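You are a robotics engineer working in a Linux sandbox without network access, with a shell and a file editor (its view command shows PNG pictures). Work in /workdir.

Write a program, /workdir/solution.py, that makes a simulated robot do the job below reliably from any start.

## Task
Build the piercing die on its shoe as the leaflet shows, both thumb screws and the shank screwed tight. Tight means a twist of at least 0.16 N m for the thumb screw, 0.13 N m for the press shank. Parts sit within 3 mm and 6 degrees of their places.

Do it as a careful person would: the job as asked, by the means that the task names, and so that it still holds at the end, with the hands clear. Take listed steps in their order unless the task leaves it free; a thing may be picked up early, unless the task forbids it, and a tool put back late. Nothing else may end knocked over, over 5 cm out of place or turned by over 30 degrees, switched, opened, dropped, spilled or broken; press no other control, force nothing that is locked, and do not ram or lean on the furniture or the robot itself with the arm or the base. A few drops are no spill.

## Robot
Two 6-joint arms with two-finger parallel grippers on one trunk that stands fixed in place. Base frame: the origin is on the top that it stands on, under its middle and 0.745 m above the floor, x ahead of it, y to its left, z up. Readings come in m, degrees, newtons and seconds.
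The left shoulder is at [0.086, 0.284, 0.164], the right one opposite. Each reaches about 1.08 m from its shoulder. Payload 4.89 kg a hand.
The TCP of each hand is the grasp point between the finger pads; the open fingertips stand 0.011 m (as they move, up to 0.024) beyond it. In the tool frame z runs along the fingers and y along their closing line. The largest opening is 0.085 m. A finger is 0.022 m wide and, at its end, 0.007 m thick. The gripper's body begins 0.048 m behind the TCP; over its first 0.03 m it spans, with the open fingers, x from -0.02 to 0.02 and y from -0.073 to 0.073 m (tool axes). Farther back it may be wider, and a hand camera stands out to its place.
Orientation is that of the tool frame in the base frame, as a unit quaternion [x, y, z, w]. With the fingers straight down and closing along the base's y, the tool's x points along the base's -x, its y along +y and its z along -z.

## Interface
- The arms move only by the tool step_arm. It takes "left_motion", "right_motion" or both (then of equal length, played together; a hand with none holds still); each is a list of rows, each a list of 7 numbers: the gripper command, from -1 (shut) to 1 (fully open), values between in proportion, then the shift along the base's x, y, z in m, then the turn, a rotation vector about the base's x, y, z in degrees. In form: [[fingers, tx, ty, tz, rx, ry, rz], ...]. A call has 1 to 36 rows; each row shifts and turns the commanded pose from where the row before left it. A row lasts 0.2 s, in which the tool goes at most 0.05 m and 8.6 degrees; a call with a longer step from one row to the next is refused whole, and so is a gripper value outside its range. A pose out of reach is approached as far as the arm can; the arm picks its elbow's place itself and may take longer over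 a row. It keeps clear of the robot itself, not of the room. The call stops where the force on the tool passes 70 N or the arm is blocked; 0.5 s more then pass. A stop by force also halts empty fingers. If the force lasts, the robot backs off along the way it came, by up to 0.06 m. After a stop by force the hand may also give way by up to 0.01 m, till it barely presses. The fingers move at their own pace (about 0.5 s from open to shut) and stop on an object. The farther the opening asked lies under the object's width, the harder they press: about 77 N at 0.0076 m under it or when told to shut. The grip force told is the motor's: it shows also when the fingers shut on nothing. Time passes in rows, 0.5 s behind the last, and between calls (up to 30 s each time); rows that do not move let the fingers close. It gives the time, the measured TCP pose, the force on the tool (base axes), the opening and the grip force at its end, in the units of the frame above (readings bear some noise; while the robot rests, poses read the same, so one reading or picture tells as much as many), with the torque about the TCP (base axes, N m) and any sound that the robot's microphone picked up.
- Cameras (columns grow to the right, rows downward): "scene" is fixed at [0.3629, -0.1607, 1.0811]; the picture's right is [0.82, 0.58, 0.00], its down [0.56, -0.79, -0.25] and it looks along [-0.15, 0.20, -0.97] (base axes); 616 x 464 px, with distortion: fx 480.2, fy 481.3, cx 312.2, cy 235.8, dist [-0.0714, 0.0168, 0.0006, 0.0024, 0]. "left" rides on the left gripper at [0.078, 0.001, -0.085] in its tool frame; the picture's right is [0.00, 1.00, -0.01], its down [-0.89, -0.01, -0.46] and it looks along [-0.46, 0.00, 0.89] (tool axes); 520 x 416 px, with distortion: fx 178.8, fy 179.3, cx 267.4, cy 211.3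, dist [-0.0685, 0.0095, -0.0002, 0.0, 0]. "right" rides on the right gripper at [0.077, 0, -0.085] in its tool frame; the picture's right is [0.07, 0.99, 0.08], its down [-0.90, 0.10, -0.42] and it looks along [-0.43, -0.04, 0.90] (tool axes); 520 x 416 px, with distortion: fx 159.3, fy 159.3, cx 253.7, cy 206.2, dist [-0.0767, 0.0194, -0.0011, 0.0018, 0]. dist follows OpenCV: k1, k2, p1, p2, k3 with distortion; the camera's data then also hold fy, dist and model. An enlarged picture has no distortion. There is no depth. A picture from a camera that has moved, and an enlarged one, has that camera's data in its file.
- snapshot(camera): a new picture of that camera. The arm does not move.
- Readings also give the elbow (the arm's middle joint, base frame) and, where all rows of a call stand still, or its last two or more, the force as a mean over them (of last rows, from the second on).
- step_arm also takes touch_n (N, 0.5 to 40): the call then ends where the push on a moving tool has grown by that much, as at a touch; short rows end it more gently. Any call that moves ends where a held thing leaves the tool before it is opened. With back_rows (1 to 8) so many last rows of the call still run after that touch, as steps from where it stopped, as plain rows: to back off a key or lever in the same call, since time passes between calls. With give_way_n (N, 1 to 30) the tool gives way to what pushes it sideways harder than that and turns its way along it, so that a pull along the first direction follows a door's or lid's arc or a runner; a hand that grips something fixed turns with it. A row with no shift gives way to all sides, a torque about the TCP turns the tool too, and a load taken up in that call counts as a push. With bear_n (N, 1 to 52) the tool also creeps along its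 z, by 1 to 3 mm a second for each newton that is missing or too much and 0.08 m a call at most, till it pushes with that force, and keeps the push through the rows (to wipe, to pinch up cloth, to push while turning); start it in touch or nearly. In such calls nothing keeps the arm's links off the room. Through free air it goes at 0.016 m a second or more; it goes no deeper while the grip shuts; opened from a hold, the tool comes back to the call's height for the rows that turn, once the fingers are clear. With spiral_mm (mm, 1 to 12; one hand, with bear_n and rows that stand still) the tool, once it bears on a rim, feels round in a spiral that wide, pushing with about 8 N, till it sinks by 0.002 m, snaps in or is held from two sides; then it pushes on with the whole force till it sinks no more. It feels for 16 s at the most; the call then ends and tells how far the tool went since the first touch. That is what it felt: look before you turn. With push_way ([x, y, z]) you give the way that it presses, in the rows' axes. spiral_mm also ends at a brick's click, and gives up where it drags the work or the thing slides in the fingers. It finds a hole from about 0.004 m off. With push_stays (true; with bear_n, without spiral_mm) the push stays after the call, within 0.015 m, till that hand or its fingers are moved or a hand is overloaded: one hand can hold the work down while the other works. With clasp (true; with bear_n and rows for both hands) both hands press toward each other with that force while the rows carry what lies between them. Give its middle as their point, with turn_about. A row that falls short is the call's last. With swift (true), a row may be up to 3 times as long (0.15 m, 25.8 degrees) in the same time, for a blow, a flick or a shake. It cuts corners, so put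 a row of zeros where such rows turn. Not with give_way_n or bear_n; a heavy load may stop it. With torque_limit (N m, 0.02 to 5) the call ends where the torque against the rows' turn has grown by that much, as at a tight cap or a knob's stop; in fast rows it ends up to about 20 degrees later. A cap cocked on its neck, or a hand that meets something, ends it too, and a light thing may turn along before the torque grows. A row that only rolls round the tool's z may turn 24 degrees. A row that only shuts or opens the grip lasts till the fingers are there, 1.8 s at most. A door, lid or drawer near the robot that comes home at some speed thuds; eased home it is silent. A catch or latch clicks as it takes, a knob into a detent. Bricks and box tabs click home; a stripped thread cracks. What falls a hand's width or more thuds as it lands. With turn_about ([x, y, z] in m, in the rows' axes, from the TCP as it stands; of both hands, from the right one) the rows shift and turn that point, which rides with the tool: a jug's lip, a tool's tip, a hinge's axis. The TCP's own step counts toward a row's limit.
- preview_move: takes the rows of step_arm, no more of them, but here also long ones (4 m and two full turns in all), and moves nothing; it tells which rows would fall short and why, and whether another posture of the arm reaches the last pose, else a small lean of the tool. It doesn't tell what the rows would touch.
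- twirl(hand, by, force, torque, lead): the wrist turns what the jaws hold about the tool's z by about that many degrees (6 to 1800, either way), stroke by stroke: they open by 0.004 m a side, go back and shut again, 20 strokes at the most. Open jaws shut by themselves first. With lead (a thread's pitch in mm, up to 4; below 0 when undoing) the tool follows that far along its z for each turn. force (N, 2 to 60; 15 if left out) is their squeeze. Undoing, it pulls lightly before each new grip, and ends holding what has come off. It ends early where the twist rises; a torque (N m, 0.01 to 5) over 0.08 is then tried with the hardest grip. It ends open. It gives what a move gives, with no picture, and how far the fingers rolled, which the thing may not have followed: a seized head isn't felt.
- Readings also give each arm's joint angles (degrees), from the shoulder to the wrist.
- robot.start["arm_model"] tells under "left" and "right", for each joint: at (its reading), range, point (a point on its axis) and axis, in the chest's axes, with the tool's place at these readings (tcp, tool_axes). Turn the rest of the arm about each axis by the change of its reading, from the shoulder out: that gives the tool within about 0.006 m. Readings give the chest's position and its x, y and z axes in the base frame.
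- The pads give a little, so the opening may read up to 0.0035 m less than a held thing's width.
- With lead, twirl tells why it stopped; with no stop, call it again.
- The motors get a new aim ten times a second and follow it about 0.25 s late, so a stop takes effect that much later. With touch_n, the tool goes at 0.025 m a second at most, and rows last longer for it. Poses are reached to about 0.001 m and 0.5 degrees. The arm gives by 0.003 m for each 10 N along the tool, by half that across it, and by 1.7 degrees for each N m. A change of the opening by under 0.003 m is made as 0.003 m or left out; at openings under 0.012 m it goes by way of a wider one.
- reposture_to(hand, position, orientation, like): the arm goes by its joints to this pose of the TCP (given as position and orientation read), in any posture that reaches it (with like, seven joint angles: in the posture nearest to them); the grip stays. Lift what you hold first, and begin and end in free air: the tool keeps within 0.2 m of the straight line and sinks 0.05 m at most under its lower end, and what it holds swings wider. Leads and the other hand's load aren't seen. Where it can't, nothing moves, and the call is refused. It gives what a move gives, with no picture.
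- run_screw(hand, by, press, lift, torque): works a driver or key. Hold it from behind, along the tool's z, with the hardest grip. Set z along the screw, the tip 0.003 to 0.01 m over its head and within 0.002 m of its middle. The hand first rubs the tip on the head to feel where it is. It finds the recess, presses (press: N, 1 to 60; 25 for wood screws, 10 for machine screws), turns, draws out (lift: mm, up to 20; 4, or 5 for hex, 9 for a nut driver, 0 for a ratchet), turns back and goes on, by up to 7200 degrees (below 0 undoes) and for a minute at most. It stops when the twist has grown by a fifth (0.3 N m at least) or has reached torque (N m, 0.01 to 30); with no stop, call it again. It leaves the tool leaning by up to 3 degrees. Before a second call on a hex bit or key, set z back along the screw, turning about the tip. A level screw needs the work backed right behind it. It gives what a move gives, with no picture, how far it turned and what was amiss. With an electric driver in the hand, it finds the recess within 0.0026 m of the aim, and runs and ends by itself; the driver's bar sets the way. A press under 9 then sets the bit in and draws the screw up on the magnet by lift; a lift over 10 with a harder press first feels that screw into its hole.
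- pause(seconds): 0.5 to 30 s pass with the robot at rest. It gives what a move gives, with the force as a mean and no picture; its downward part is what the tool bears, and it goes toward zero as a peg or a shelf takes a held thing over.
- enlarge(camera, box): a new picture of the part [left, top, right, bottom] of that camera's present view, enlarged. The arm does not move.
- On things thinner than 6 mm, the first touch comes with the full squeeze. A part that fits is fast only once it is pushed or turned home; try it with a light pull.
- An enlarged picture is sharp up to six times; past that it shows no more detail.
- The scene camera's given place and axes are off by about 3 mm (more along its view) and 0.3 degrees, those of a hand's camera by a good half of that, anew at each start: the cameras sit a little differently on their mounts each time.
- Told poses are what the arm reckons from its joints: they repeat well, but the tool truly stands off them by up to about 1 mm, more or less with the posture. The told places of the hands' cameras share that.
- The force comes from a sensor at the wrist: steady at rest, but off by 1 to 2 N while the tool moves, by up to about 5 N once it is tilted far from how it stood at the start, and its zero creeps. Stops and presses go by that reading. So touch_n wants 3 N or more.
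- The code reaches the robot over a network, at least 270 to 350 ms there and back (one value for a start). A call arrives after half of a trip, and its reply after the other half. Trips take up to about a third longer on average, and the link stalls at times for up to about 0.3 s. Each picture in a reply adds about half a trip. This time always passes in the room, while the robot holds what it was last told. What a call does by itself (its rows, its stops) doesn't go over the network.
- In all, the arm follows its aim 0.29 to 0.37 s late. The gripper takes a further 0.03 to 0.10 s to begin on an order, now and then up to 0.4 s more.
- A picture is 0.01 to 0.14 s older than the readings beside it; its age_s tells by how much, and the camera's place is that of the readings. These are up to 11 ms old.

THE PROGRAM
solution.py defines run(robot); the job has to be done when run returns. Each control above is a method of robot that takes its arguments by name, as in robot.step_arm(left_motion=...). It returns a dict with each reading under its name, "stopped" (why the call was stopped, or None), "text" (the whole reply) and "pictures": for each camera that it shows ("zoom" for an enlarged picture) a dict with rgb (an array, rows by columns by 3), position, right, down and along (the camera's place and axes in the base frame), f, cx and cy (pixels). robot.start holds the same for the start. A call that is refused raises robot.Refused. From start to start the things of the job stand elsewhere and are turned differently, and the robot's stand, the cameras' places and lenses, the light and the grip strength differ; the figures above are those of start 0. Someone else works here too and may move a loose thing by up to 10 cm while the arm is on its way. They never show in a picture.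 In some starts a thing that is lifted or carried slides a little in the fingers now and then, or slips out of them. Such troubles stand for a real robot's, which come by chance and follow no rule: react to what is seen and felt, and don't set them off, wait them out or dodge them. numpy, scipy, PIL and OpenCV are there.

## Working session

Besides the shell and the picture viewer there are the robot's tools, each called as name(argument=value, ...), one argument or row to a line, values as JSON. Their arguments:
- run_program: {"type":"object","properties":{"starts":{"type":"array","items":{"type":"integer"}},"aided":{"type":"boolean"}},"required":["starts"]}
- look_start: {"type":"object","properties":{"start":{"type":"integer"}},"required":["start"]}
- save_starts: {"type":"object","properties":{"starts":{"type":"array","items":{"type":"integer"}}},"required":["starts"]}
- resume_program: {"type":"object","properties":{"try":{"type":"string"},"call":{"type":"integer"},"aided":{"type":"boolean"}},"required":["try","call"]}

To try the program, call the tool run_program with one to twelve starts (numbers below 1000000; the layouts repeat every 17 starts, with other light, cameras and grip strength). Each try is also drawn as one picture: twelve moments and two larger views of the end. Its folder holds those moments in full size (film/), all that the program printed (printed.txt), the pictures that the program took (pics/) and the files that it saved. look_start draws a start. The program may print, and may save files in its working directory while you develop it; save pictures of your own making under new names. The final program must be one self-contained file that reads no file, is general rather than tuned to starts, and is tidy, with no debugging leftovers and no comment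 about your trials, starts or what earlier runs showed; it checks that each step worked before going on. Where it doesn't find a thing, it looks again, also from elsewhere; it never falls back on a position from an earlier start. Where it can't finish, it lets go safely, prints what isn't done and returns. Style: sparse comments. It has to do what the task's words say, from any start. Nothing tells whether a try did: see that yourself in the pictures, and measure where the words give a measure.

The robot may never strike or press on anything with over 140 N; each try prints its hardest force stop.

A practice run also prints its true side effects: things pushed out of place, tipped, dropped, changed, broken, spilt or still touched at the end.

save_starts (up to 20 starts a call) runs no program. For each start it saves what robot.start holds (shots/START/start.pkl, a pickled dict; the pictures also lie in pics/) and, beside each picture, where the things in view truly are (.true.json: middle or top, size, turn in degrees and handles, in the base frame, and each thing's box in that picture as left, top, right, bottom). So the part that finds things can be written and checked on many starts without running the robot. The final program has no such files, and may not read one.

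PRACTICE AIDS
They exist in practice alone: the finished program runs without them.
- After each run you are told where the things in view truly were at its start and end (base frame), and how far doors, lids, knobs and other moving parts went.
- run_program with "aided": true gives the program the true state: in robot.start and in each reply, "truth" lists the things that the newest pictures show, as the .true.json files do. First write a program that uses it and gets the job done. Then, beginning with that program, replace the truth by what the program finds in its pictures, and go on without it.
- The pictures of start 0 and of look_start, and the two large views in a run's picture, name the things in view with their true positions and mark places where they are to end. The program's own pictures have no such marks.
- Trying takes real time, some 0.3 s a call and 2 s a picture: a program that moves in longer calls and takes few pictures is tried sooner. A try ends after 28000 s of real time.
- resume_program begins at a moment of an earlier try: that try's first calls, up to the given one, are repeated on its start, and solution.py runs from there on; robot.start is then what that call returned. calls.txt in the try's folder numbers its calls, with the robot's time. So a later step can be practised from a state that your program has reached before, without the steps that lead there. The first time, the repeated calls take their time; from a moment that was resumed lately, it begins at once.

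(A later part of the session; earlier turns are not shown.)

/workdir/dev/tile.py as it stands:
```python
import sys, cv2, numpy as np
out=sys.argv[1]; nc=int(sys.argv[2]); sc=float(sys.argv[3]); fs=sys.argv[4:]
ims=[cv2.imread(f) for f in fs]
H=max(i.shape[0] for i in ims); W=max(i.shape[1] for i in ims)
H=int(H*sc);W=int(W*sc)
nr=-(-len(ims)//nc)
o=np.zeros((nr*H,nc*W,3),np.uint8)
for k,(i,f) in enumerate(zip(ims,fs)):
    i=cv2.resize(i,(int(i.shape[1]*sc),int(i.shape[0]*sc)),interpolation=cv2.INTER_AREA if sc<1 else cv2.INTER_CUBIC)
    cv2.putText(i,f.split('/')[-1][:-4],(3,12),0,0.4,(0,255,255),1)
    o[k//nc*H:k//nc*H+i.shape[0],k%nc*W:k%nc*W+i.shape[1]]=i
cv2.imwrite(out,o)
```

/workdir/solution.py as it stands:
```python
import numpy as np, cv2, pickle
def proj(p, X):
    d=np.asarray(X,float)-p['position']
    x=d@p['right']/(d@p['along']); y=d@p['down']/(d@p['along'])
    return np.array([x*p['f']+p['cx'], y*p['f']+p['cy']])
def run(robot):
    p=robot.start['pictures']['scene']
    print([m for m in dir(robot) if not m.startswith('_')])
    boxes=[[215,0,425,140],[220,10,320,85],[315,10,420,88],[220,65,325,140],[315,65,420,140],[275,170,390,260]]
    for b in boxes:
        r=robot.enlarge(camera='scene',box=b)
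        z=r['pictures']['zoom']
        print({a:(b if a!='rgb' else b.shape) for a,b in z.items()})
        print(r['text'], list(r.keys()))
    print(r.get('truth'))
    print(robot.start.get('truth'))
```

View /workdir/dev/t.png

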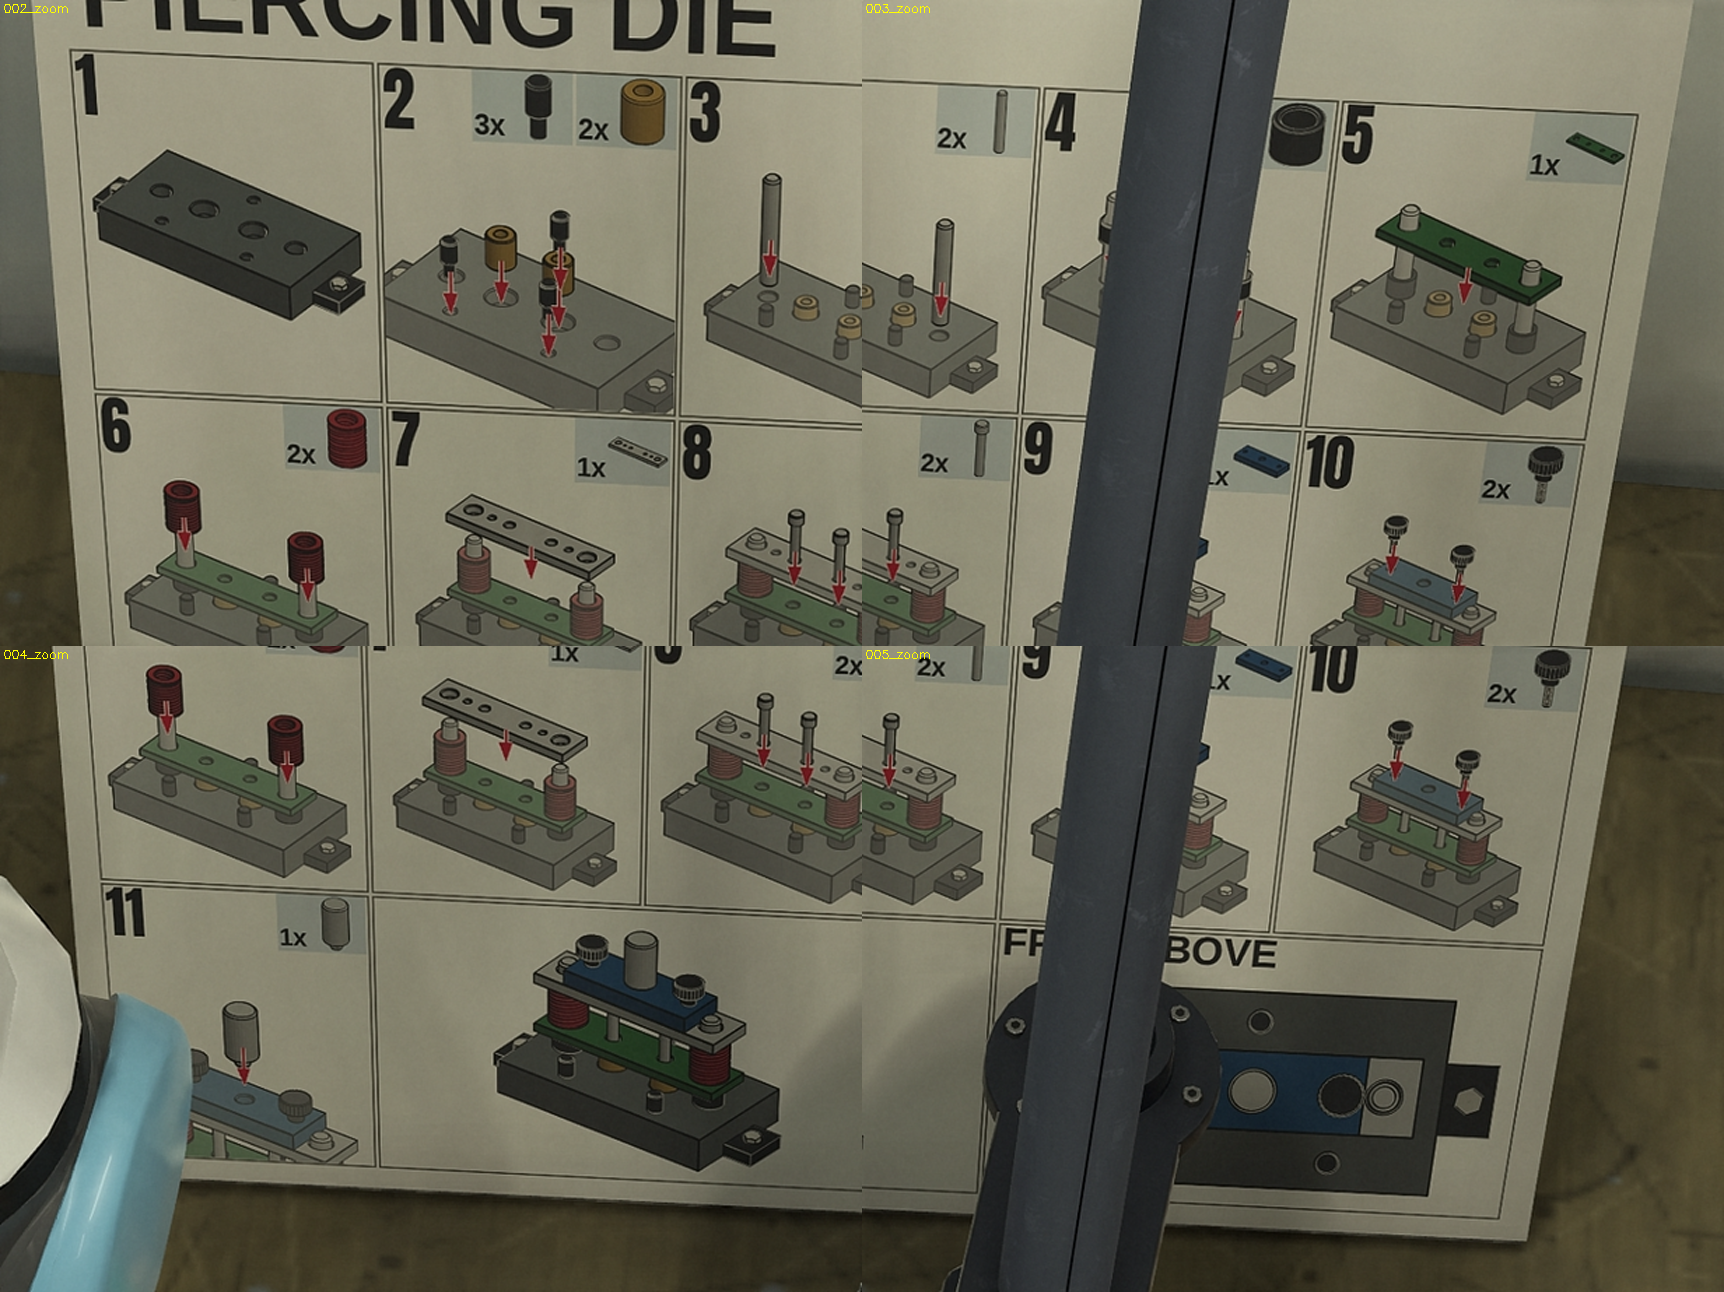

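View /workdir/runs/003_start11/film.png

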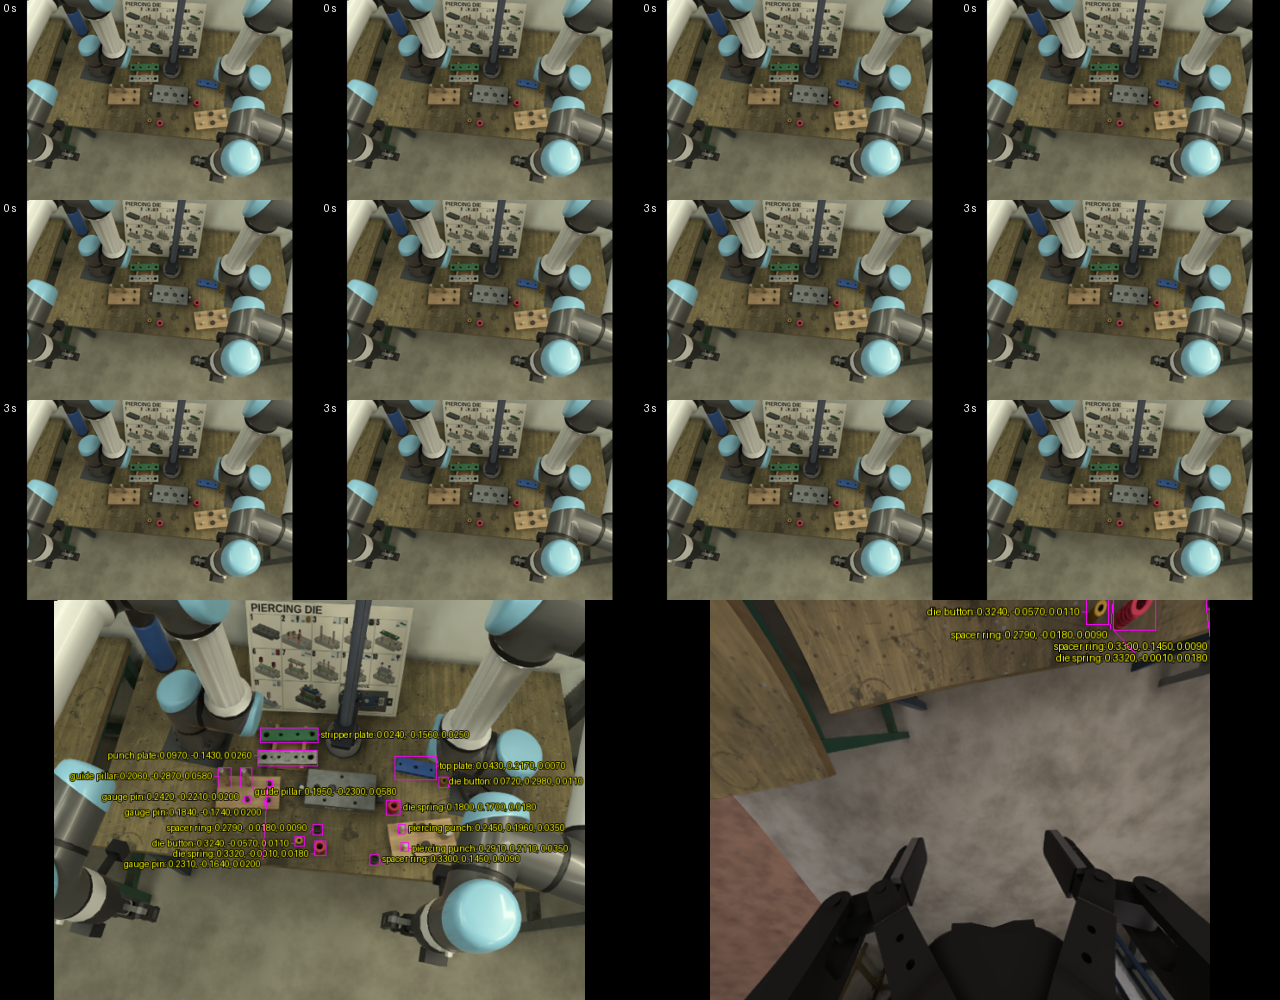

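```bash
cd /workdir && cat > dev/truth.py <<'E'
import json, glob, numpy as np
from collections import defaultdict
import matplotlib
E
python3 -c "import matplotlib" ; python3 -c "import torch"; python3 -c "import sklearn"; python3 -c "import mujoco"; pip list 2>/dev/null; which gcc g++ cc
cat > dev/truth.py <<'E'
import json, glob, numpy as np
from collections import defaultdict
A=defaultdict(list)
for s in range(17):
    seen={}
    for f in glob.glob(f'shots/{s}/pics/*.true.json'):
        for t in json.load(open(f))['things']:
            seen[(t['name'],tuple(t['centre']))]=t
    for t in seen.values(): A[t['name']].append((s,t))
for n,L in A.items():
    print('==',n,len(L), set(k for s,t in L for k in t))
    S=np.array([t['size'] for s,t in L]); C=np.array([t['centre'] for s,t in L])
    print(' size',S.min(0),S.max(0),'centre',C.min(0),C.max(0),'tilt',set(t['tilt'] for s,t in L))
    if 'plate' in n: print('  ',[(s,t['centre'][0],t['centre'][1],int(t['yaw']),t['size'][0],t['foot_top_z'][0]) for s,t in L])
    if n in('die button','spacer ring','die spring'): print('  ',[(s,t['centre'][0],t['centre'][1]) for s,t in L])
E
python3 dev/truth.py
```

```text
== guide pillar 33 {'tilt', 'foot_top_z', 'yaw', 'centre', 'box', 'size', 'name'}
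 size [0.015 0.015 0.1  ] [0.016 0.016 0.108] centre [ 0.175 -0.4    0.049] [ 0.304 -0.171  0.059] tilt {0}
== die button 34 {'tilt', 'foot_top_z', 'yaw', 'centre', 'box', 'size', 'name'}
 size [0.02  0.02  0.022] [0.022 0.022 0.024] centre [ 0.036 -0.139  0.002] [0.353 0.299 0.011] tilt {0}
   [(0, 0.204, -0.139), (0, 0.086, 0.227), (1, 0.036, 0.235), (1, 0.308, -0.069), (2, 0.155, 0.147), (2, 0.277, 0.103), (3, 0.242, -0.104), (3, 0.216, 0.131), (4, 0.278, -0.064), (4, 0.292, 0.017), (5, 0.137, 0.262), (5, 0.262, 0.175), (6, 0.353, 0.109), (6, 0.328, 0.0), (7, 0.262, -0.075), (7, 0.291, 0.035), (8, 0.309, -0.023), (8, 0.305, -0.087), (9, 0.344, 0.006), (9, 0.349, 0.049), (10, 0.293, 0.204), (10, 0.302, 0.118), (11, 0.324, -0.057), (11, 0.072, 0.298), (12, 0.311, -0.079), (12, 0.258, 0.087), (13, 0.309, 0.083), (13, 0.258, 0.095), (14, 0.279, -0.031), (14, 0.248, -0.086), (15, 0.176, 0.299), (15, 0.225, -0.017), (16, 0.252, 0.053), (16, 0.113, 0.25)]
== spacer ring 34 {'tilt', 'foot_top_z', 'yaw', 'centre', 'box', 'size', 'name'}
 size [0.023 0.023 0.017] [0.025 0.025 0.018] centre [ 0.206 -0.144 -0.001] [0.369 0.258 0.009] tilt {0}
   [(0, 0.274, 0.027), (0, 0.317, 0.09), (1, 0.222, -0.085), (1, 0.245, 0.078), (2, 0.236, -0.144), (2, 0.323, 0.089), (3, 0.317, -0.106), (3, 0.306, 0.096), (4, 0.231, 0.062), (4, 0.265, -0.017), (5, 0.293, 0.048), (5, 0.233, 0.056), (6, 0.369, -0.067), (6, 0.308, 0.078), (7, 0.317, -0.028), (7, 0.281, -0.008), (8, 0.26, 0.08), (8, 0.214, 0.137), (9, 0.29, -0.04), (9, 0.349, -0.075), (10, 0.243, 0.157), (10, 0.256, 0.064), (11, 0.279, -0.018), (11, 0.33, 0.145), (12, 0.206, 0.258), (12, 0.303, 0.012), (13, 0.258, -0.03), (13, 0.307, 0.004), (14, 0.328, -0.024), (14, 0.32, 0.108), (15, 0.273, -0.048), (15, 0.341, -0.005), (16, 0.277, -0.014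), (16, 0.313, 0.083)]
== die spring 33 {'tilt', 'foot_top_z', 'yaw', 'centre', 'box', 'size', 'name'}
 size [0.03  0.028 0.035] [0.032 0.03  0.038] centre [ 0.006 -0.129  0.009] [0.352 0.297 0.018] tilt {0}
   [(0, 0.266, -0.054), (0, 0.014, 0.281), (1, 0.131, 0.155), (1, 0.188, -0.129), (2, 0.352, 0.01), (2, 0.077, 0.163), (3, 0.118, 0.239), (3, 0.076, 0.273), (4, 0.146, 0.241), (5, 0.053, 0.192), (5, 0.216, 0.115), (6, 0.175, 0.196), (6, 0.157, 0.264), (7, 0.142, 0.166), (7, 0.133, 0.297), (8, 0.09, 0.182), (8, 0.015, 0.252), (9, 0.142, 0.128), (9, 0.194, 0.267), (10, 0.051, 0.16), (10, 0.241, 0.249), (11, 0.18, 0.17), (11, 0.332, -0.001), (12, 0.083, 0.188), (12, 0.344, -0.038), (13, 0.05, 0.109), (13, 0.006, 0.162), (14, 0.207, 0.159), (14, 0.12, 0.251), (15, 0.059, 0.211), (15, 0.257, 0.069), (16, 0.118, 0.177), (16, 0.317, -0.103)]
== piercing punch 34 {'tilt', 'foot_top_z', 'yaw', 'centre', 'box', 'size', 'name'}
 size [0.013 0.013 0.057] [0.014 0.014 0.062] centre [0.203 0.177 0.027] [0.351 0.351 0.036] tilt {0}
== gauge pin 51 {'tilt', 'foot_top_z', 'yaw', 'centre', 'box', 'size', 'name'}
 size [0.012 0.012 0.028] [0.013 0.013 0.03 ] centre [ 0.159 -0.346  0.011] [ 0.345 -0.112  0.02 ] tilt {0}
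== stripper plate 17 {'tilt', 'foot_top_z', 'yaw', 'centre', 'size', 'name'}
 size [0.159 0.041 0.007] [0.171 0.044 0.008] centre [-0.01  -0.256  0.014] [ 0.129 -0.141  0.025] tilt {0}
   [(0, 0.08, -0.141, -51, 0.164, 0.016), (1, 0.096, -0.179, -121, 0.159, 0.013), (2, 0.05, -0.205, -76, 0.163, 0.014), (3, 0.1, -0.221, -66, 0.16, 0.013), (4, 0.017, -0.192, -108, 0.167, 0.015), (5, 0.019, -0.185, 98, 0.169, 0.013), (6, 0.129, -0.173, 142, 0.168, 0.014), (7, 0.062, -0.144, -85, 0.169, 0.01), (8, 0.063, -0.256, -46, 0.161, 0.015), (9, 0.059, -0.227, 103, 0.159, 0.016), (10, 0.053, -0.204, 107, 0.159, 0.017), (11, 0.024, -0.156, -77, 0.166, 0.021), (12, 0.104, -0.218, -99, 0.162, 0.016), (13, 0.022, -0.201, -99, 0.161, 0.016), (14, 0.079, -0.224, -88, 0.165, 0.02), (15, -0.01, -0.214, -117, 0.171, 0.018), (16, 0.023, -0.205, -114, 0.17, 0.019)]
== punch plate 16 {'tilt', 'foot_top_z', 'yaw', 'centre', 'size', 'name'}
 size [0.159 0.041 0.009] [0.171 0.044 0.01 ] centre [-0.062 -0.243  0.015] [ 0.152 -0.143  0.026] tilt {0}
   [(0, -0.025, -0.177, -80, 0.164, 0.016), (2, 0.124, -0.176, -70, 0.163, 0.014), (3, 0.035, -0.237, 112, 0.16, 0.013), (4, 0.125, -0.171, 82, 0.167, 0.015), (5, 0.132, -0.186, -112, 0.169, 0.013), (6, 0.057, -0.243, -62, 0.168, 0.014), (7, -0.02, -0.156, -88, 0.169, 0.01), (8, 0.123, -0.195, -43, 0.161, 0.015), (9, 0.135, -0.173, -45, 0.159, 0.016), (10, 0.114, -0.186, 109, 0.159, 0.017), (11, 0.097, -0.143, 102, 0.166, 0.021), (12, 0.022, -0.223, -112, 0.162, 0.016), (13, -0.062, -0.177, -89, 0.161, 0.016), (14, 0.152, -0.186, -79, 0.165, 0.02), (15, 0.078, -0.211, 68, 0.171, 0.018), (16, -0.026, -0.157, -121, 0.17, 0.019)]
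== top plate 17 {'tilt', 'foot_top_z', 'yaw', 'centre', 'size', 'name'}
 size [0.107 0.041 0.013] [0.116 0.044 0.014] centre [-0.07   0.122 -0.003] [0.102 0.27  0.007] tilt {0}
   [(0, 0.024, 0.179, 120, 0.111, -0.005), (1, 0.047, 0.122, 77, 0.107, -0.007), (2, -0.027, 0.155, 131, 0.11, -0.006), (3, 0.042, 0.178, 91, 0.108, -0.005), (4, 0.045, 0.18, 75, 0.113, -0.005), (5, -0.012, 0.184, 88, 0.114, -0.007), (6, 0.047, 0.254, 52, 0.114, -0.005), (7, 0.047, 0.161, 136, 0.114, -0.01), (8, -0.07, 0.239, 49, 0.108, -0.006), (9, 0.102, 0.241, 89, 0.107, -0.002), (10, 0.057, 0.27, 142, 0.108, -0.002), (11, 0.043, 0.217, 90, 0.112, 0.0), (12, 0.021, 0.173, 85, 0.109, -0.005), (13, 0.007, 0.265, 75, 0.108, -0.005), (14, 0.009, 0.192, 121, 0.111, -0.001), (15, -0.001, 0.222, 86, 0.116, -0.001), (16, 0.039, 0.183, 55, 0.115, -0.003)]
== thumb screw 3 {'tilt', 'foot_top_z', 'yaw', 'centre', 'box', 'size', 'name'}
 size [0.022 0.022 0.037] [0.023 0.023 0.038] centre [0.254 0.243 0.017] [0.31  0.318 0.02 ] tilt {0}Traceback (most recent call last):
  File "<string>", line 1, in <module>
    import matplotlib
ModuleNotFoundError: No module named 'matplotlib'
Traceback (most recent call last):
  File "<string>", line 1, in <module>
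    import torch
ModuleNotFoundError: No module named 'torch'
Traceback (most recent call last):
  File "<string>", line 1, in <module>
    import sklearn
ModuleNotFoundError: No module named 'sklearn'
which: no gcc in (/usr/local/sbin:/usr/local/bin:/usr/sbin:/usr/bin:/sbin:/bin)
which: no g++ in (/usr/local/sbin:/usr/local/bin:/usr/sbin:/usr/bin:/sbin:/bin)
which: no cc in (/usr/local/sbin:/usr/local/bin:/usr/sbin:/usr/bin:/sbin:/bin)
```

```bash
cd /workdir && cat > dev/lib0.py <<'E'
import numpy as np, cv2, pickle, time
from scipy.spatial.transform import Rotation as Rot
def down(yaw):
    return Rot.from_euler('z',yaw,degrees=True)*Rot.from_quat([0,1,0,0])
class Bot:
    def __init__(s,robot):
        s.r=robot; s.last=dict(robot.start); s.grip={'left':1.0,'right':1.0}
    def pose(s,h):
        return np.array(s.last[h+'_position']),Rot.from_quat(s.last[h+'_orientation'])
    def rows(s,h,p,R,step=0.04,p0=None,R0=None):
        if p0 is None: p0,R0=s.pose(h)
        d=np.array(p)-p0; w=(R*R0.inv()).as_rotvec(degrees=True)
        n=max(1,int(np.ceil(max(np.linalg.norm(d)/step,np.linalg.norm(w)/8))))
        return [[s.grip[h],*map(float,d/n),*map(float,w/n)]]*n
    def go(s,h,p,R,step=0.04,**k):
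        rows=s.rows(h,p,R,step)
        for i in range(0,len(rows),36):
            r=s.r.step_arm(**{h+'_motion':rows[i:i+36]},**k); s.last.update(r)
            if r['stopped']: break
        return r
E
cat dev/lib0.py > solution.py; cat >> solution.py <<'E'
def run(robot):
    b=Bot(robot)
    t=time.time()
    r=b.go('right',[0.25,0,0.2],down(180-1e-3)); print(r['text'],r.keys(),r['pictures'].keys(),time.time()-t)
    t=time.time();r=robot.snapshot(camera='right'); print(r['text'],time.time()-t)
    t=time.time();r=robot.snapshot(camera='scene'); print(r['text'],time.time()-t)
    r=b.go('right',[0.16,0,0.12],down(170)); print(r['text'])
    t=time.time();r=robot.snapshot(camera='right'); print(r['text'],time.time()-t)
    t=time.time();r=robot.enlarge(camera='right',box=[130,100,390,308]); print(r['text'],time.time()-t)
    print(r['truth'])
    for p in ([0.024,-0.156,0.025],[0.097,-0.143,0.026],[0.043,0.217,0.02],[0.072,0.298,0.02],[0.206,-0.287,0.09],[0,0,0.3],[-0.06,-0.177,0.02]):
        p0,R0=b.pose('right')
        d=np.array(p)-p0
        t=time.time()
        r=robot.preview_move(right_motion=[[1,d[0],d[1],0,0,0,0],[1,0,0,d[2],0,0,0]])
        print(p,r,time.time()-t)
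E
```

```text
(no output)
```

run_program(
  starts=[11],
  aided=true,
)

```text
start 11: the program ran to its end; ended at 11 s after 13 calls; force stops 0; side effects: none; picture: runs/004_start11/film.png
truly, at the start (base frame, m): guide pillar middle [0.206, -0.287, 0.058], turned -138.0 degrees; die button middle [0.324, -0.057, 0.011], turned 90.0 degrees; spacer ring middle [0.279, -0.018, 0.009], turned 93.0 degrees; die spring middle [0.18, 0.17, 0.018], turned 106.0 degrees; piercing punch middle [0.245, 0.196, 0.035], turned 149.0 degrees; guide pillar middle [0.195, -0.23, 0.058], turned 157.0 degrees; die button middle [0.072, 0.298, 0.011], turned 145.0 degrees; spacer ring middle [0.33, 0.145, 0.009], turned 88.0 degrees; die spring middle [0.332, -0.001, 0.018], turned 98.0 degrees; piercing punch middle [0.291, 0.211, 0.035], turned 161.0 degrees; gauge pin middle [0.184, -0.174, 0.02], turned 178.0 degrees; gauge pin middle [0.242, -0.221, 0.02], turned -34.0 degrees; gauge pin middle [0.231, -0.164, 0.02], turned 68.0 degrees; stripper plate middle [0.024, -0.156, 0.025], turned -77.0 degrees; punch plate middle [0.097, -0.143, 0.026], turned 102.0 degrees; top plate middle [0.043, 0.217, 0.007], turned 90.0 degrees
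truly, at the end (base frame, m): guide pillar middle [0.206, -0.287, 0.058], turned -138.0 degrees; die button middle [0.324, -0.057, 0.011], turned 90.0 degrees; spacer ring middle [0.279, -0.018, 0.009], turned 93.0 degrees; die spring middle [0.18, 0.17, 0.018], turned 106.0 degrees; piercing punch middle [0.245, 0.196, 0.035], turned 149.0 degrees; guide pillar middle [0.195, -0.23, 0.058], turned 157.0 degrees; die button middle [0.072, 0.298, 0.011], turned 145.0 degrees; spacer ring middle [0.33, 0.145, 0.009], turned 88.0 degrees; die spring middle [0.332, -0.001, 0.018], turned 98.0 degrees; piercing punch middle [0.291, 0.211, 0.035], turned 161.0 degrees; gauge pin middle [0.184, -0.174, 0.02], turned 178.0 degrees; gauge pin middle [0.242, -0.221, 0.02], turned -34.0 degrees; gauge pin middle [0.231, -0.164, 0.02], turned 68.0 degrees; stripper plate middle [0.024, -0.156, 0.025], turned -77.0 degrees; punch plate middle [0.097, -0.143, 0.026], turned 102.0 degrees; top plate middle [0.043, 0.217, 0.007], turned 90.0 degrees
0, 'foot_top_z': [0.0, 0.013]}], 'pictures': {}} 0.19983172416687012
[-0.06, -0.177, 0.02] {'stopped': None, 'text': 'every row is in reach', 'every row is in reach': '', 'truth': [{'name': 'guide pillar', 'centre': [0.206, -0.287, 0.058], 'size': [0.015, 0.015, 0.104], 'yaw': -138.0, 'tilt': 0, 'foot_top_z': [0.006, 0.11]}, {'name': 'die button', 'centre': [0.324, -0.057, 0.011], 'size': [0.021, 0.021, 0.023], 'yaw': 90.0, 'tilt': 0, 'foot_top_z': [0.0, 0.023]}, {'name': 'spacer ring', 'centre': [0.279, -0.018, 0.009], 'size': [0.024, 0.024, 0.017], 'yaw': 93.0, 'tilt': 0, 'foot_top_z': [0.0, 0.017]}, {'name': 'die spring', 'centre': [0.18, 0.17, 0.018], 'size': [0.031, 0.029, 0.037], 'yaw': 106.0, 'tilt': 0, 'foot_top_z': [0.0, 0.036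]}, {'name': 'piercing punch', 'centre': [0.245, 0.196, 0.035], 'size': [0.013, 0.013, 0.06], 'yaw': 149.0, 'tilt': 0, 'foot_top_z': [0.006, 0.065]}, {'name': 'guide pillar', 'centre': [0.195, -0.23, 0.058], 'size': [0.015, 0.015, 0.104], 'yaw': 157.0, 'tilt': 0, 'foot_top_z': [0.006, 0.11]}, {'name': 'die button', 'centre': [0.072, 0.298, 0.011], 'size': [0.021, 0.021, 0.023], 'yaw': 145.0, 'tilt': 0, 'foot_top_z': [0.0, 0.023]}, {'name': 'spacer ring', 'centre': [0.33, 0.145, 0.009], 'size': [0.024, 0.024, 0.017], 'yaw': 88.0, 'tilt': 0, 'foot_top_z': [0.0, 0.017]}, {'name': 'die spring', 'centre': [0.332, -0.001, 0.018], 'size': [0.031, 0.029, 0.037], 'yaw': 98.0, 'tilt': 0, 'foot_top_z': [0.0, 0.036]}, {'name': 'piercing punch', 'centre': [0.291, 0.211, 0.035], 'size': [0.013, 0.013, 0.06], 'yaw': 161.0, 'tilt': 0, 'foot_top_z': [0.006, 0.065]}, {'name': 'gauge pin', 'centre': [0.184, -0.174, 0.02], 'size': [0.013, 0.013, 0.029], 'yaw': 178.0, 'tilt': 0, 'foot_top_z': [0.006, 0.034]}, {'name': 'gauge pin', 'centre': [0.242, -0.221, 0.02], 'size': [0.013, 0.013, 0.029], 'yaw': -34.0, 'tilt': 0, 'foot_top_z': [0.006, 0.034]}, {'name': 'gauge pin', 'centre': [0.231, -0.164, 0.02], 'size': [0.013, 0.013, 0.029], 'yaw': 68.0, 'tilt': 0, 'foot_top_z': [0.006, 0.034]}, {'name': 'stripper plate', 'centre': [0.024, -0.156, 0.025], 'size': [0.166, 0.042, 0.008], 'yaw': -77.0, 'tilt': 0, 'foot_top_z': [0.021, 0.029]}, {'name': 'punch plate', 'centre': [0.097, -0.143, 0.026], 'size': [0.166, 0.042, 0.01], 'yaw': 102.0, 'tilt': 0, 'foot_top_z': [0.021, 0.031]}, {'name': 'top plate', 'centre': [0.043, 0.217, 0.007], 'size': [0.112, 0.042, 0.013], 'yaw': 90.0, 'tilt': 0, 'foot_top_z': [0.0, 0.013]}], 'pictures': {}} 0.16932058334350586
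```

```bash
cd /workdir && sed -e "s/'truth': \[.*\], 'pictures'/'pictures'/" runs/004_start11/printed.txt | cut -c1-700; ls runs/004_start11/pics; python3 dev/tile.py dev/t.png 2 1.3 runs/004_start11/pics/00[1-9]*.png
```

```text
time_s: 5.5
left_position: [0.5182, 0.2147, 0.3225]
left_orientation: [0.0, 1.0, 0.0, 0.0]
left_force: [0.0, 0.1, -0.1]
left_ft_torque: [-0.01, 0.01, 0.01]
left_opening: 0.0853
left_finger_force: 0.1
left_joint angles: [8.7, -1.0, 0.0, 94.6, 93.6, 90.0, 8.6]
left_elbow: [0.051, 0.4139, 0.5891]
right_position: [0.2504, 0.0002, 0.2003]
right_orientation: [1.0, -0.002, 0.003, 0.001]
right_force: [0.3, -0.3, -0.3]
right_ft_torque: [0.08, 0.04, 0.04]
right_opening: 0.0853
right_finger_force: 0.0
right_joint angles: [48.9, -3.0, 0.0, 115.0, 112.2, 90.3, -130.9]
right_elbow: [0.04, -0.4319, 0.588]
right joints allow a turn about the tool's z of: [300.0, -40.0]
chest position: [-0.0, 0.0001, 0.1639]
chest axes: [[1.0, 0.0, 0.0], [0.0, 1.0, 0.0], [0.0, 0.0, 1.0]] dict_keys(['stopped', 'text', 'time_s', 'left_position', 'left_orientation', 'left_force', 'left_ft_torque', 'left_opening', 'left_finger_force', 'left_joint angles', 'left_elbow', 'right_position', 'right_orientation', 'right_force', 'right_ft_torque', 'right_opening', 'right_finger_force', 'right_joint angles', 'right_elbow', "right joints allow a turn about the tool's z of", 'chest position', 'chest axes', 'truth', 'pictures']) dict_keys([]) 2.384774923324585
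taken 0.6561930179595947
taken 0.58003830909729
time_s: 8.1
left_position: [0.5182, 0.2146, 0.3226]
left_orientation: [0.0, 1.0, 0.0, 0.0]
left_force: [-0.1, -0.2, -0.1]
left_ft_torque: [0.03, -0.02, 0.0]
left_opening: 0.0853
left_finger_force: 0.1
left_joint angles: [8.6, -1.0, 0.0, 94.6, 93.6, 90.0, 8.6]
left_elbow: [0.051, 0.4139, 0.5891]
right_position: [0.1606, -0.0001, 0.12]
right_orientation: [0.997, -0.083, 0.0, -0.002]
right_force: [0.3, -0.1, 0.4]
right_ft_torque: [0.01, 0.04, 0.03]
right_opening: 0.0853
right_finger_force: 0.1
right_joint angles: [58.4, -1.4, 0.0, 126.7, 125.6, 89.9, -112.0]
right_elbow: [0.049, -0.4251, 0.5891]
right joints allow a turn about the tool's z of: [280.0, -60.0]
chest position: [-0.0, 0.0001, 0.1639]
chest axes: [[1.0, 0.0, 0.0], [0.0, 1.0, 0.0], [0.0, 0.0, 1.0]]
taken 0.4932520389556885
1.88 times; it has an f, cx and cy of its own 0.4634687900543213
[{'name': 'guide pillar', 'centre': [0.206, -0.287, 0.058], 'size': [0.015, 0.015, 0.104], 'yaw': -138.0, 'tilt': 0, 'foot_top_z': [0.006, 0.11]}, {'name': 'die button', 'centre': [0.324, -0.057, 0.011], 'size': [0.021, 0.021, 0.023], 'yaw': 90.0, 'tilt': 0, 'foot_top_z': [0.0, 0.023]}, {'name': 'spacer ring', 'centre': [0.279, -0.018, 0.009], 'size': [0.024, 0.024, 0.017], 'yaw': 93.0, 'tilt': 0, 'foot_top_z': [0.0, 0.017]}, {'name': 'die spring', 'centre': [0.18, 0.17, 0.018], 'size': [0.031, 0.029, 0.037], 'yaw': 106.0, 'tilt': 0, 'foot_top_z': [0.0, 0.036]}, {'name': 'piercing punch', 'centre': [0.245, 0.196, 0.035], 'size': [0.013, 0.013, 0.06], 'yaw': 149.0, 'tilt': 0, 'foot_top_z': [0
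[0.024, -0.156, 0.025] {'stopped': None, 'text': 'every row is in reach', 'every row is in reach': '', 'pictures': {}} 0.2516770362854004
[0.097, -0.143, 0.026] {'stopped': None, 'text': 'every row is in reach', 'every row is in reach': '', 'pictures': {}} 0.17110323905944824
[0.043, 0.217, 0.02] {'stopped': None, 'text': 'right hand would fall short: row 1, 2 (row 1: the arm would meet the other arm; short by 0.088 m and 0.0 degrees; no clear posture reaches the last pose from here)', 'right hand would fall short': 'row 1, 2 (row 1: the arm would meet the other arm; short by 0.088 m and 0.0 degrees; no clear posture reaches the last pose from here)', 'pictures': {}} 0.21722412109375
[0.072, 0.298, 0.02] {'stopped': None, 'text': 'right hand would fall short: row 1, 2 (row 1: the arm would meet the other arm; short by 0.136 m and 0.0 degrees; no clear posture reaches the last pose from here)', 'right hand would fall short': 'row 1, 2 (row 1: the arm would meet the other arm; short by 0.136 m and 0.0 degrees; no clear posture reaches the last pose from here)', 'pictures': {}} 0.26943302154541016
[0.206, -0.287, 0.09] {'stopped': None, 'text': 'every row is in reach', 'every row is in reach': '', 'pictures': {}} 0.18432855606079102
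[0, 0, 0.3] {'stopped': None, 'text': "right hand would fall short: row 1, 2 (row 1: the arm would meet the robot's body; short by 0.049 m and 0.0 degrees; no clear posture reaches the last pose from here; it does with the tool turned by [-15.0, 3.0, 0.0] degrees about the base axes)", 'right hand would fall short': "row 1, 2 (row 1: the arm would meet the robot's body; short by 0.049 m and 0.0 degrees; no clear posture reaches the last pose from here; it does with the tool turned by [-15.0, 3.0, 0.0] degrees about the base axes)", 'pictures': {}} 0.19983172416687012
[-0.06, -0.177, 0.02] {'stopped': None, 'text': 'every row is in reach', 'every row is in reach': '', 'pictures': {}} 0.16932058334350586
000_left.json
000_left.png
000_right.json
000_right.png
000_scene.json
000_scene.png
003_right.json
003_right.png
004_scene.json
004_scene.png
006_right.json
006_right.png
007_zoom.json
007_zoom.png
```

View /workdir/dev/t.png

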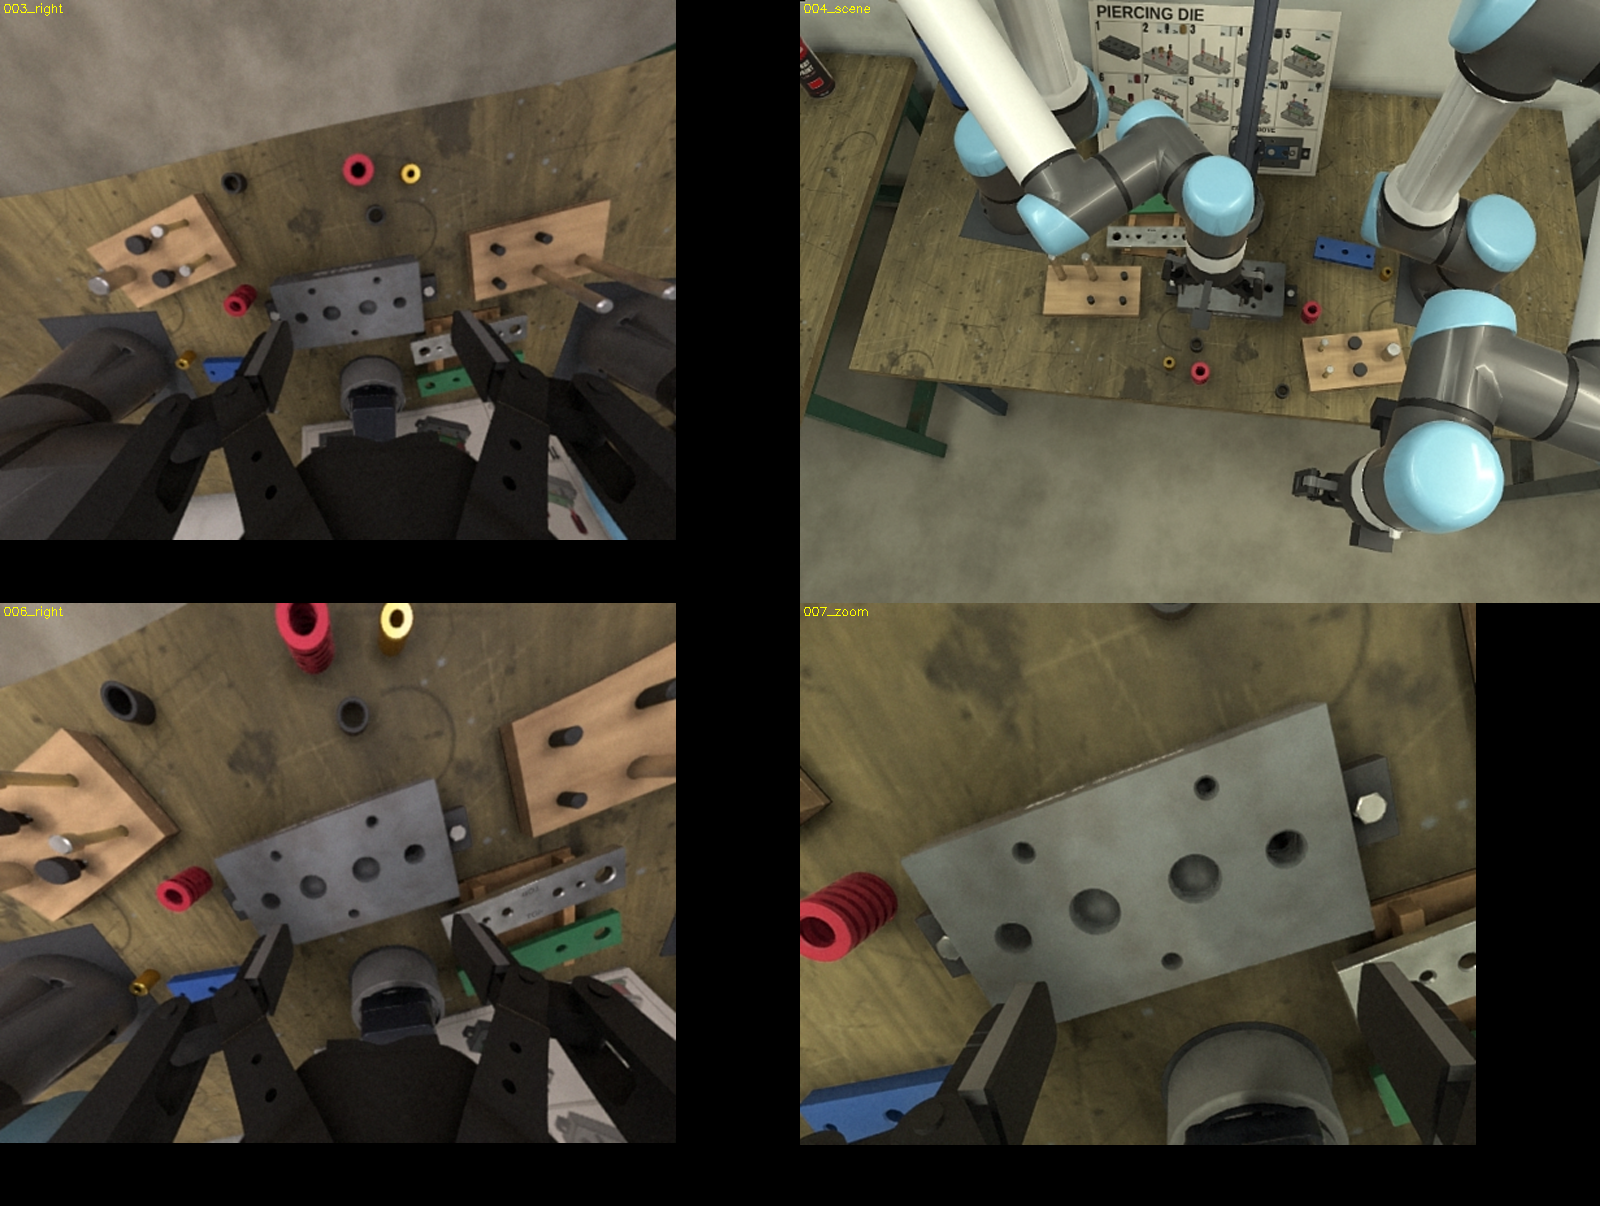

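```bash
cd /workdir && cat >> dev/lib0.py <<'E'
def proj(p, X):
    d=np.asarray(X,float)-p['position']
    z=d@p['along']; x=d@p['right']/z; y=d@p['down']/z
    if 'dist' in p:
        k1,k2,p1,p2,k3=p['dist']; r2=x*x+y*y; g=1+k1*r2+k2*r2*r2+k3*r2**3
        x,y=x*g+2*p1*x*y+p2*(r2+2*x*x), y*g+p1*(r2+2*y*y)+2*p2*x*y
    return np.stack([x*p['f']+p['cx'], y*p.get('fy',p['f'])+p['cy']],-1)
REC=[]
def keep(b,r,tag):
    for c,p in r['pictures'].items():
        REC.append(dict(tag=tag,cam=c,pic=p,truth=r.get('truth'),state={k:v for k,v in b.last.items() if k not in('pictures','truth','text')}))
        return p
def zoom_at(b,h,P,X,half,tag):
    u,v=proj(P,X); w=half*P['f']/((np.array(X)-P['position'])@P['along'])
    box=[int(max(0,u-w)),int(max(0,v-w*.8)),int(min(520,u+w)),int(min(416,v+w*.8))]
    return keep(b,b.r.enlarge(camera=h,box=box),tag)
def dump(): pickle.dump(REC,open('rec.pkl','wb'))
E
cat dev/lib0.py > solution.py; cat >> solution.py <<'E'
def run(robot):
    b=Bot(robot)
    b.go('left',[0.45,0.55,0.3],down(0))
    def view(h,X,yaw,pitch,dist,half,tag):
        R=down(yaw)*Rot.from_euler('y',-pitch,degrees=True)
        p=np.array(X)-R.apply(np.array([0.078,0,-0.085])+dist*np.array([-0.3,0,0.954]))
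        p0,R0=b.pose(h)
        b.go(h,[p0[0],p0[1],0.17],R0); b.go(h,[p[0],p[1],0.17],R); r=b.go(h,p,R)
        if r['stopped']: print(tag,r['stopped'])
        b.last.update(robot.pause(seconds=0.5))
        P=keep(b,robot.snapshot(camera=h),tag)
        zoom_at(b,h,P,X,half,tag)
        return P
    try:
        for yaw in (60,120,180):
            view('right',[0.16,0.015,0.03],yaw,0,0.18,0.11,'shoe')
        view('right',[0.16,0.015,0.03],180,35,0.2,0.11,'shoe')
        view('right',[0.21,-0.22,0.04],170,35,0.25,0.10,'rack')
        view('right',[0.21,-0.22,0.04],120,0,0.22,0.10,'rack')
        view('right',[0.06,-0.15,0.03],170,0,0.18,0.11,'plates')
        view('right',[0.06,-0.15,0.03],170,25,0.24,0.11,'plates')
        view('right',[0.31,-0.025,0.015],170,35,0.19,0.06,'small')
        b.go('right',[0.4,-0.1,0.3],down(90));b.go('right',[0.45,-0.55,0.3],down(0))
        view('left',[0.26,0.26,0.04],-90,0,0.18,0.1,'rack2')
        view('left',[0.26,0.26,0.04],-170,35,0.2,0.1,'rack2')
        view('left',[0.043,0.217,0.013],-120,0,0.18,0.08,'top')
    finally: dump()
E
```

```text
(no output)
```

run_program(
  starts=[11],
  aided=true,
)

```text
start 11: the program ran to its end; ended at 102 s after 75 calls; force stops 0; side effects: ds pillar0 is still touched; picture: runs/005_start11/film.png
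truly, at the start (base frame, m): guide pillar middle [0.206, -0.287, 0.058], turned -138.0 degrees; die button middle [0.324, -0.057, 0.011], turned 90.0 degrees; spacer ring middle [0.279, -0.018, 0.009], turned 93.0 degrees; die spring middle [0.18, 0.17, 0.018], turned 106.0 degrees; piercing punch middle [0.245, 0.196, 0.035], turned 149.0 degrees; guide pillar middle [0.195, -0.23, 0.058], turned 157.0 degrees; die button middle [0.072, 0.298, 0.011], turned 145.0 degrees; spacer ring middle [0.33, 0.145, 0.009], turned 88.0 degrees; die spring middle [0.332, -0.001, 0.018], turned 98.0 degrees; piercing punch middle [0.291, 0.211, 0.035], turned 161.0 degrees; gauge pin middle [0.184, -0.174, 0.02], turned 178.0 degrees; gauge pin middle [0.242, -0.221, 0.02], turned -34.0 degrees; gauge pin middle [0.231, -0.164, 0.02], turned 68.0 degrees; stripper plate middle [0.024, -0.156, 0.025], turned -77.0 degrees; punch plate middle [0.097, -0.143, 0.026], turned 102.0 degrees; top plate middle [0.043, 0.217, 0.007], turned 90.0 degrees
truly, at the end (base frame, m): guide pillar middle [0.208, -0.286, 0.058], turned -138.0 degrees; die button middle [0.324, -0.057, 0.011], turned 90.0 degrees; spacer ring middle [0.279, -0.018, 0.009], turned 93.0 degrees; die spring middle [0.18, 0.17, 0.018], turned 106.0 degrees; piercing punch middle [0.245, 0.196, 0.035], turned 149.0 degrees; guide pillar middle [0.195, -0.23, 0.058], turned 157.0 degrees; die button middle [0.072, 0.298, 0.011], turned 145.0 degrees; spacer ring middle [0.33, 0.145, 0.009], turned 88.0 degrees; die spring middle [0.332, -0.001, 0.018], turned 98.0 degrees; piercing punch middle [0.291, 0.211, 0.035], turned 161.0 degrees; gauge pin middle [0.184, -0.174, 0.02], turned 178.0 degrees; gauge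 pin middle [0.242, -0.221, 0.02], turned -34.0 degrees; gauge pin middle [0.231, -0.164, 0.02], turned 68.0 degrees; stripper plate middle [0.024, -0.156, 0.025], turned -77.0 degrees; punch plate middle [0.097, -0.143, 0.026], turned 102.0 degrees; top plate middle [0.043, 0.217, 0.007], turned 90.0 degrees
rack stopped in row 2 (right hand): the arm was blocked; the commanded pose is now the measured one
plates stopped in row 3 (right hand): the arm was blocked; the commanded pose is now the measured one
```

```bash
cd /workdir && ls runs/005_start11 runs/005_start11/pics | grep -v json | tr '\n' ' '; Z=($(ls runs/005_start11/pics/*zoom.png)); python3 dev/tile.py dev/t.png 3 1.2 ${Z[@]:0:6};  python3 dev/tile.py dev/t2.png 3 1.2 ${Z[@]:6:6}; python3 -c "
import pickle
R=pickle.load(open('runs/005_start11/rec.pkl','rb'))
seen=set()
for r in R:
    for t in r['truth']:
        if t['name'] not in seen: print(t)
        seen.add(t['name'])
"
```

```text
runs/005_start11: calls.txt film film.png pics printed.txt rec.pkl solution.py  runs/005_start11/pics: 000_left.png 000_right.png 000_scene.png 007_right.png 008_zoom.png 014_right.png 015_zoom.png 021_right.png 022_zoom.png 028_right.png 029_zoom.png 035_right.png 037_zoom.png 043_right.png 044_zoom.png 051_right.png 052_zoom.png 058_right.png 059_zoom.png 065_right.png 066_zoom.png 076_left.png 077_zoom.png 083_left.png 084_zoom.png 090_left.png 091_zoom.png {'name': 'guide pillar', 'centre': [0.206, -0.287, 0.058], 'size': [0.015, 0.015, 0.104], 'yaw': -138.0, 'tilt': 0, 'foot_top_z': [0.006, 0.11]}
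{'name': 'die button', 'centre': [0.324, -0.057, 0.011], 'size': [0.021, 0.021, 0.023], 'yaw': 90.0, 'tilt': 0, 'foot_top_z': [0.0, 0.023]}
{'name': 'spacer ring', 'centre': [0.279, -0.018, 0.009], 'size': [0.024, 0.024, 0.017], 'yaw': 93.0, 'tilt': 0, 'foot_top_z': [0.0, 0.017]}
{'name': 'die spring', 'centre': [0.18, 0.17, 0.018], 'size': [0.031, 0.029, 0.037], 'yaw': 106.0, 'tilt': 0, 'foot_top_z': [0.0, 0.036]}
{'name': 'piercing punch', 'centre': [0.245, 0.196, 0.035], 'size': [0.013, 0.013, 0.06], 'yaw': 149.0, 'tilt': 0, 'foot_top_z': [0.006, 0.065]}
{'name': 'gauge pin', 'centre': [0.184, -0.174, 0.02], 'size': [0.013, 0.013, 0.029], 'yaw': 178.0, 'tilt': 0, 'foot_top_z': [0.006, 0.034]}
{'name': 'stripper plate', 'centre': [0.024, -0.156, 0.025], 'size': [0.166, 0.042, 0.008], 'yaw': -77.0, 'tilt': 0, 'foot_top_z': [0.021, 0.029]}
{'name': 'punch plate', 'centre': [0.097, -0.143, 0.026], 'size': [0.166, 0.042, 0.01], 'yaw': 102.0, 'tilt': 0, 'foot_top_z': [0.021, 0.031]}
{'name': 'top plate', 'centre': [0.043, 0.217, 0.007], 'size': [0.112, 0.042, 0.013], 'yaw': 90.0, 'tilt': 0, 'foot_top_z': [0.0, 0.013]}
```

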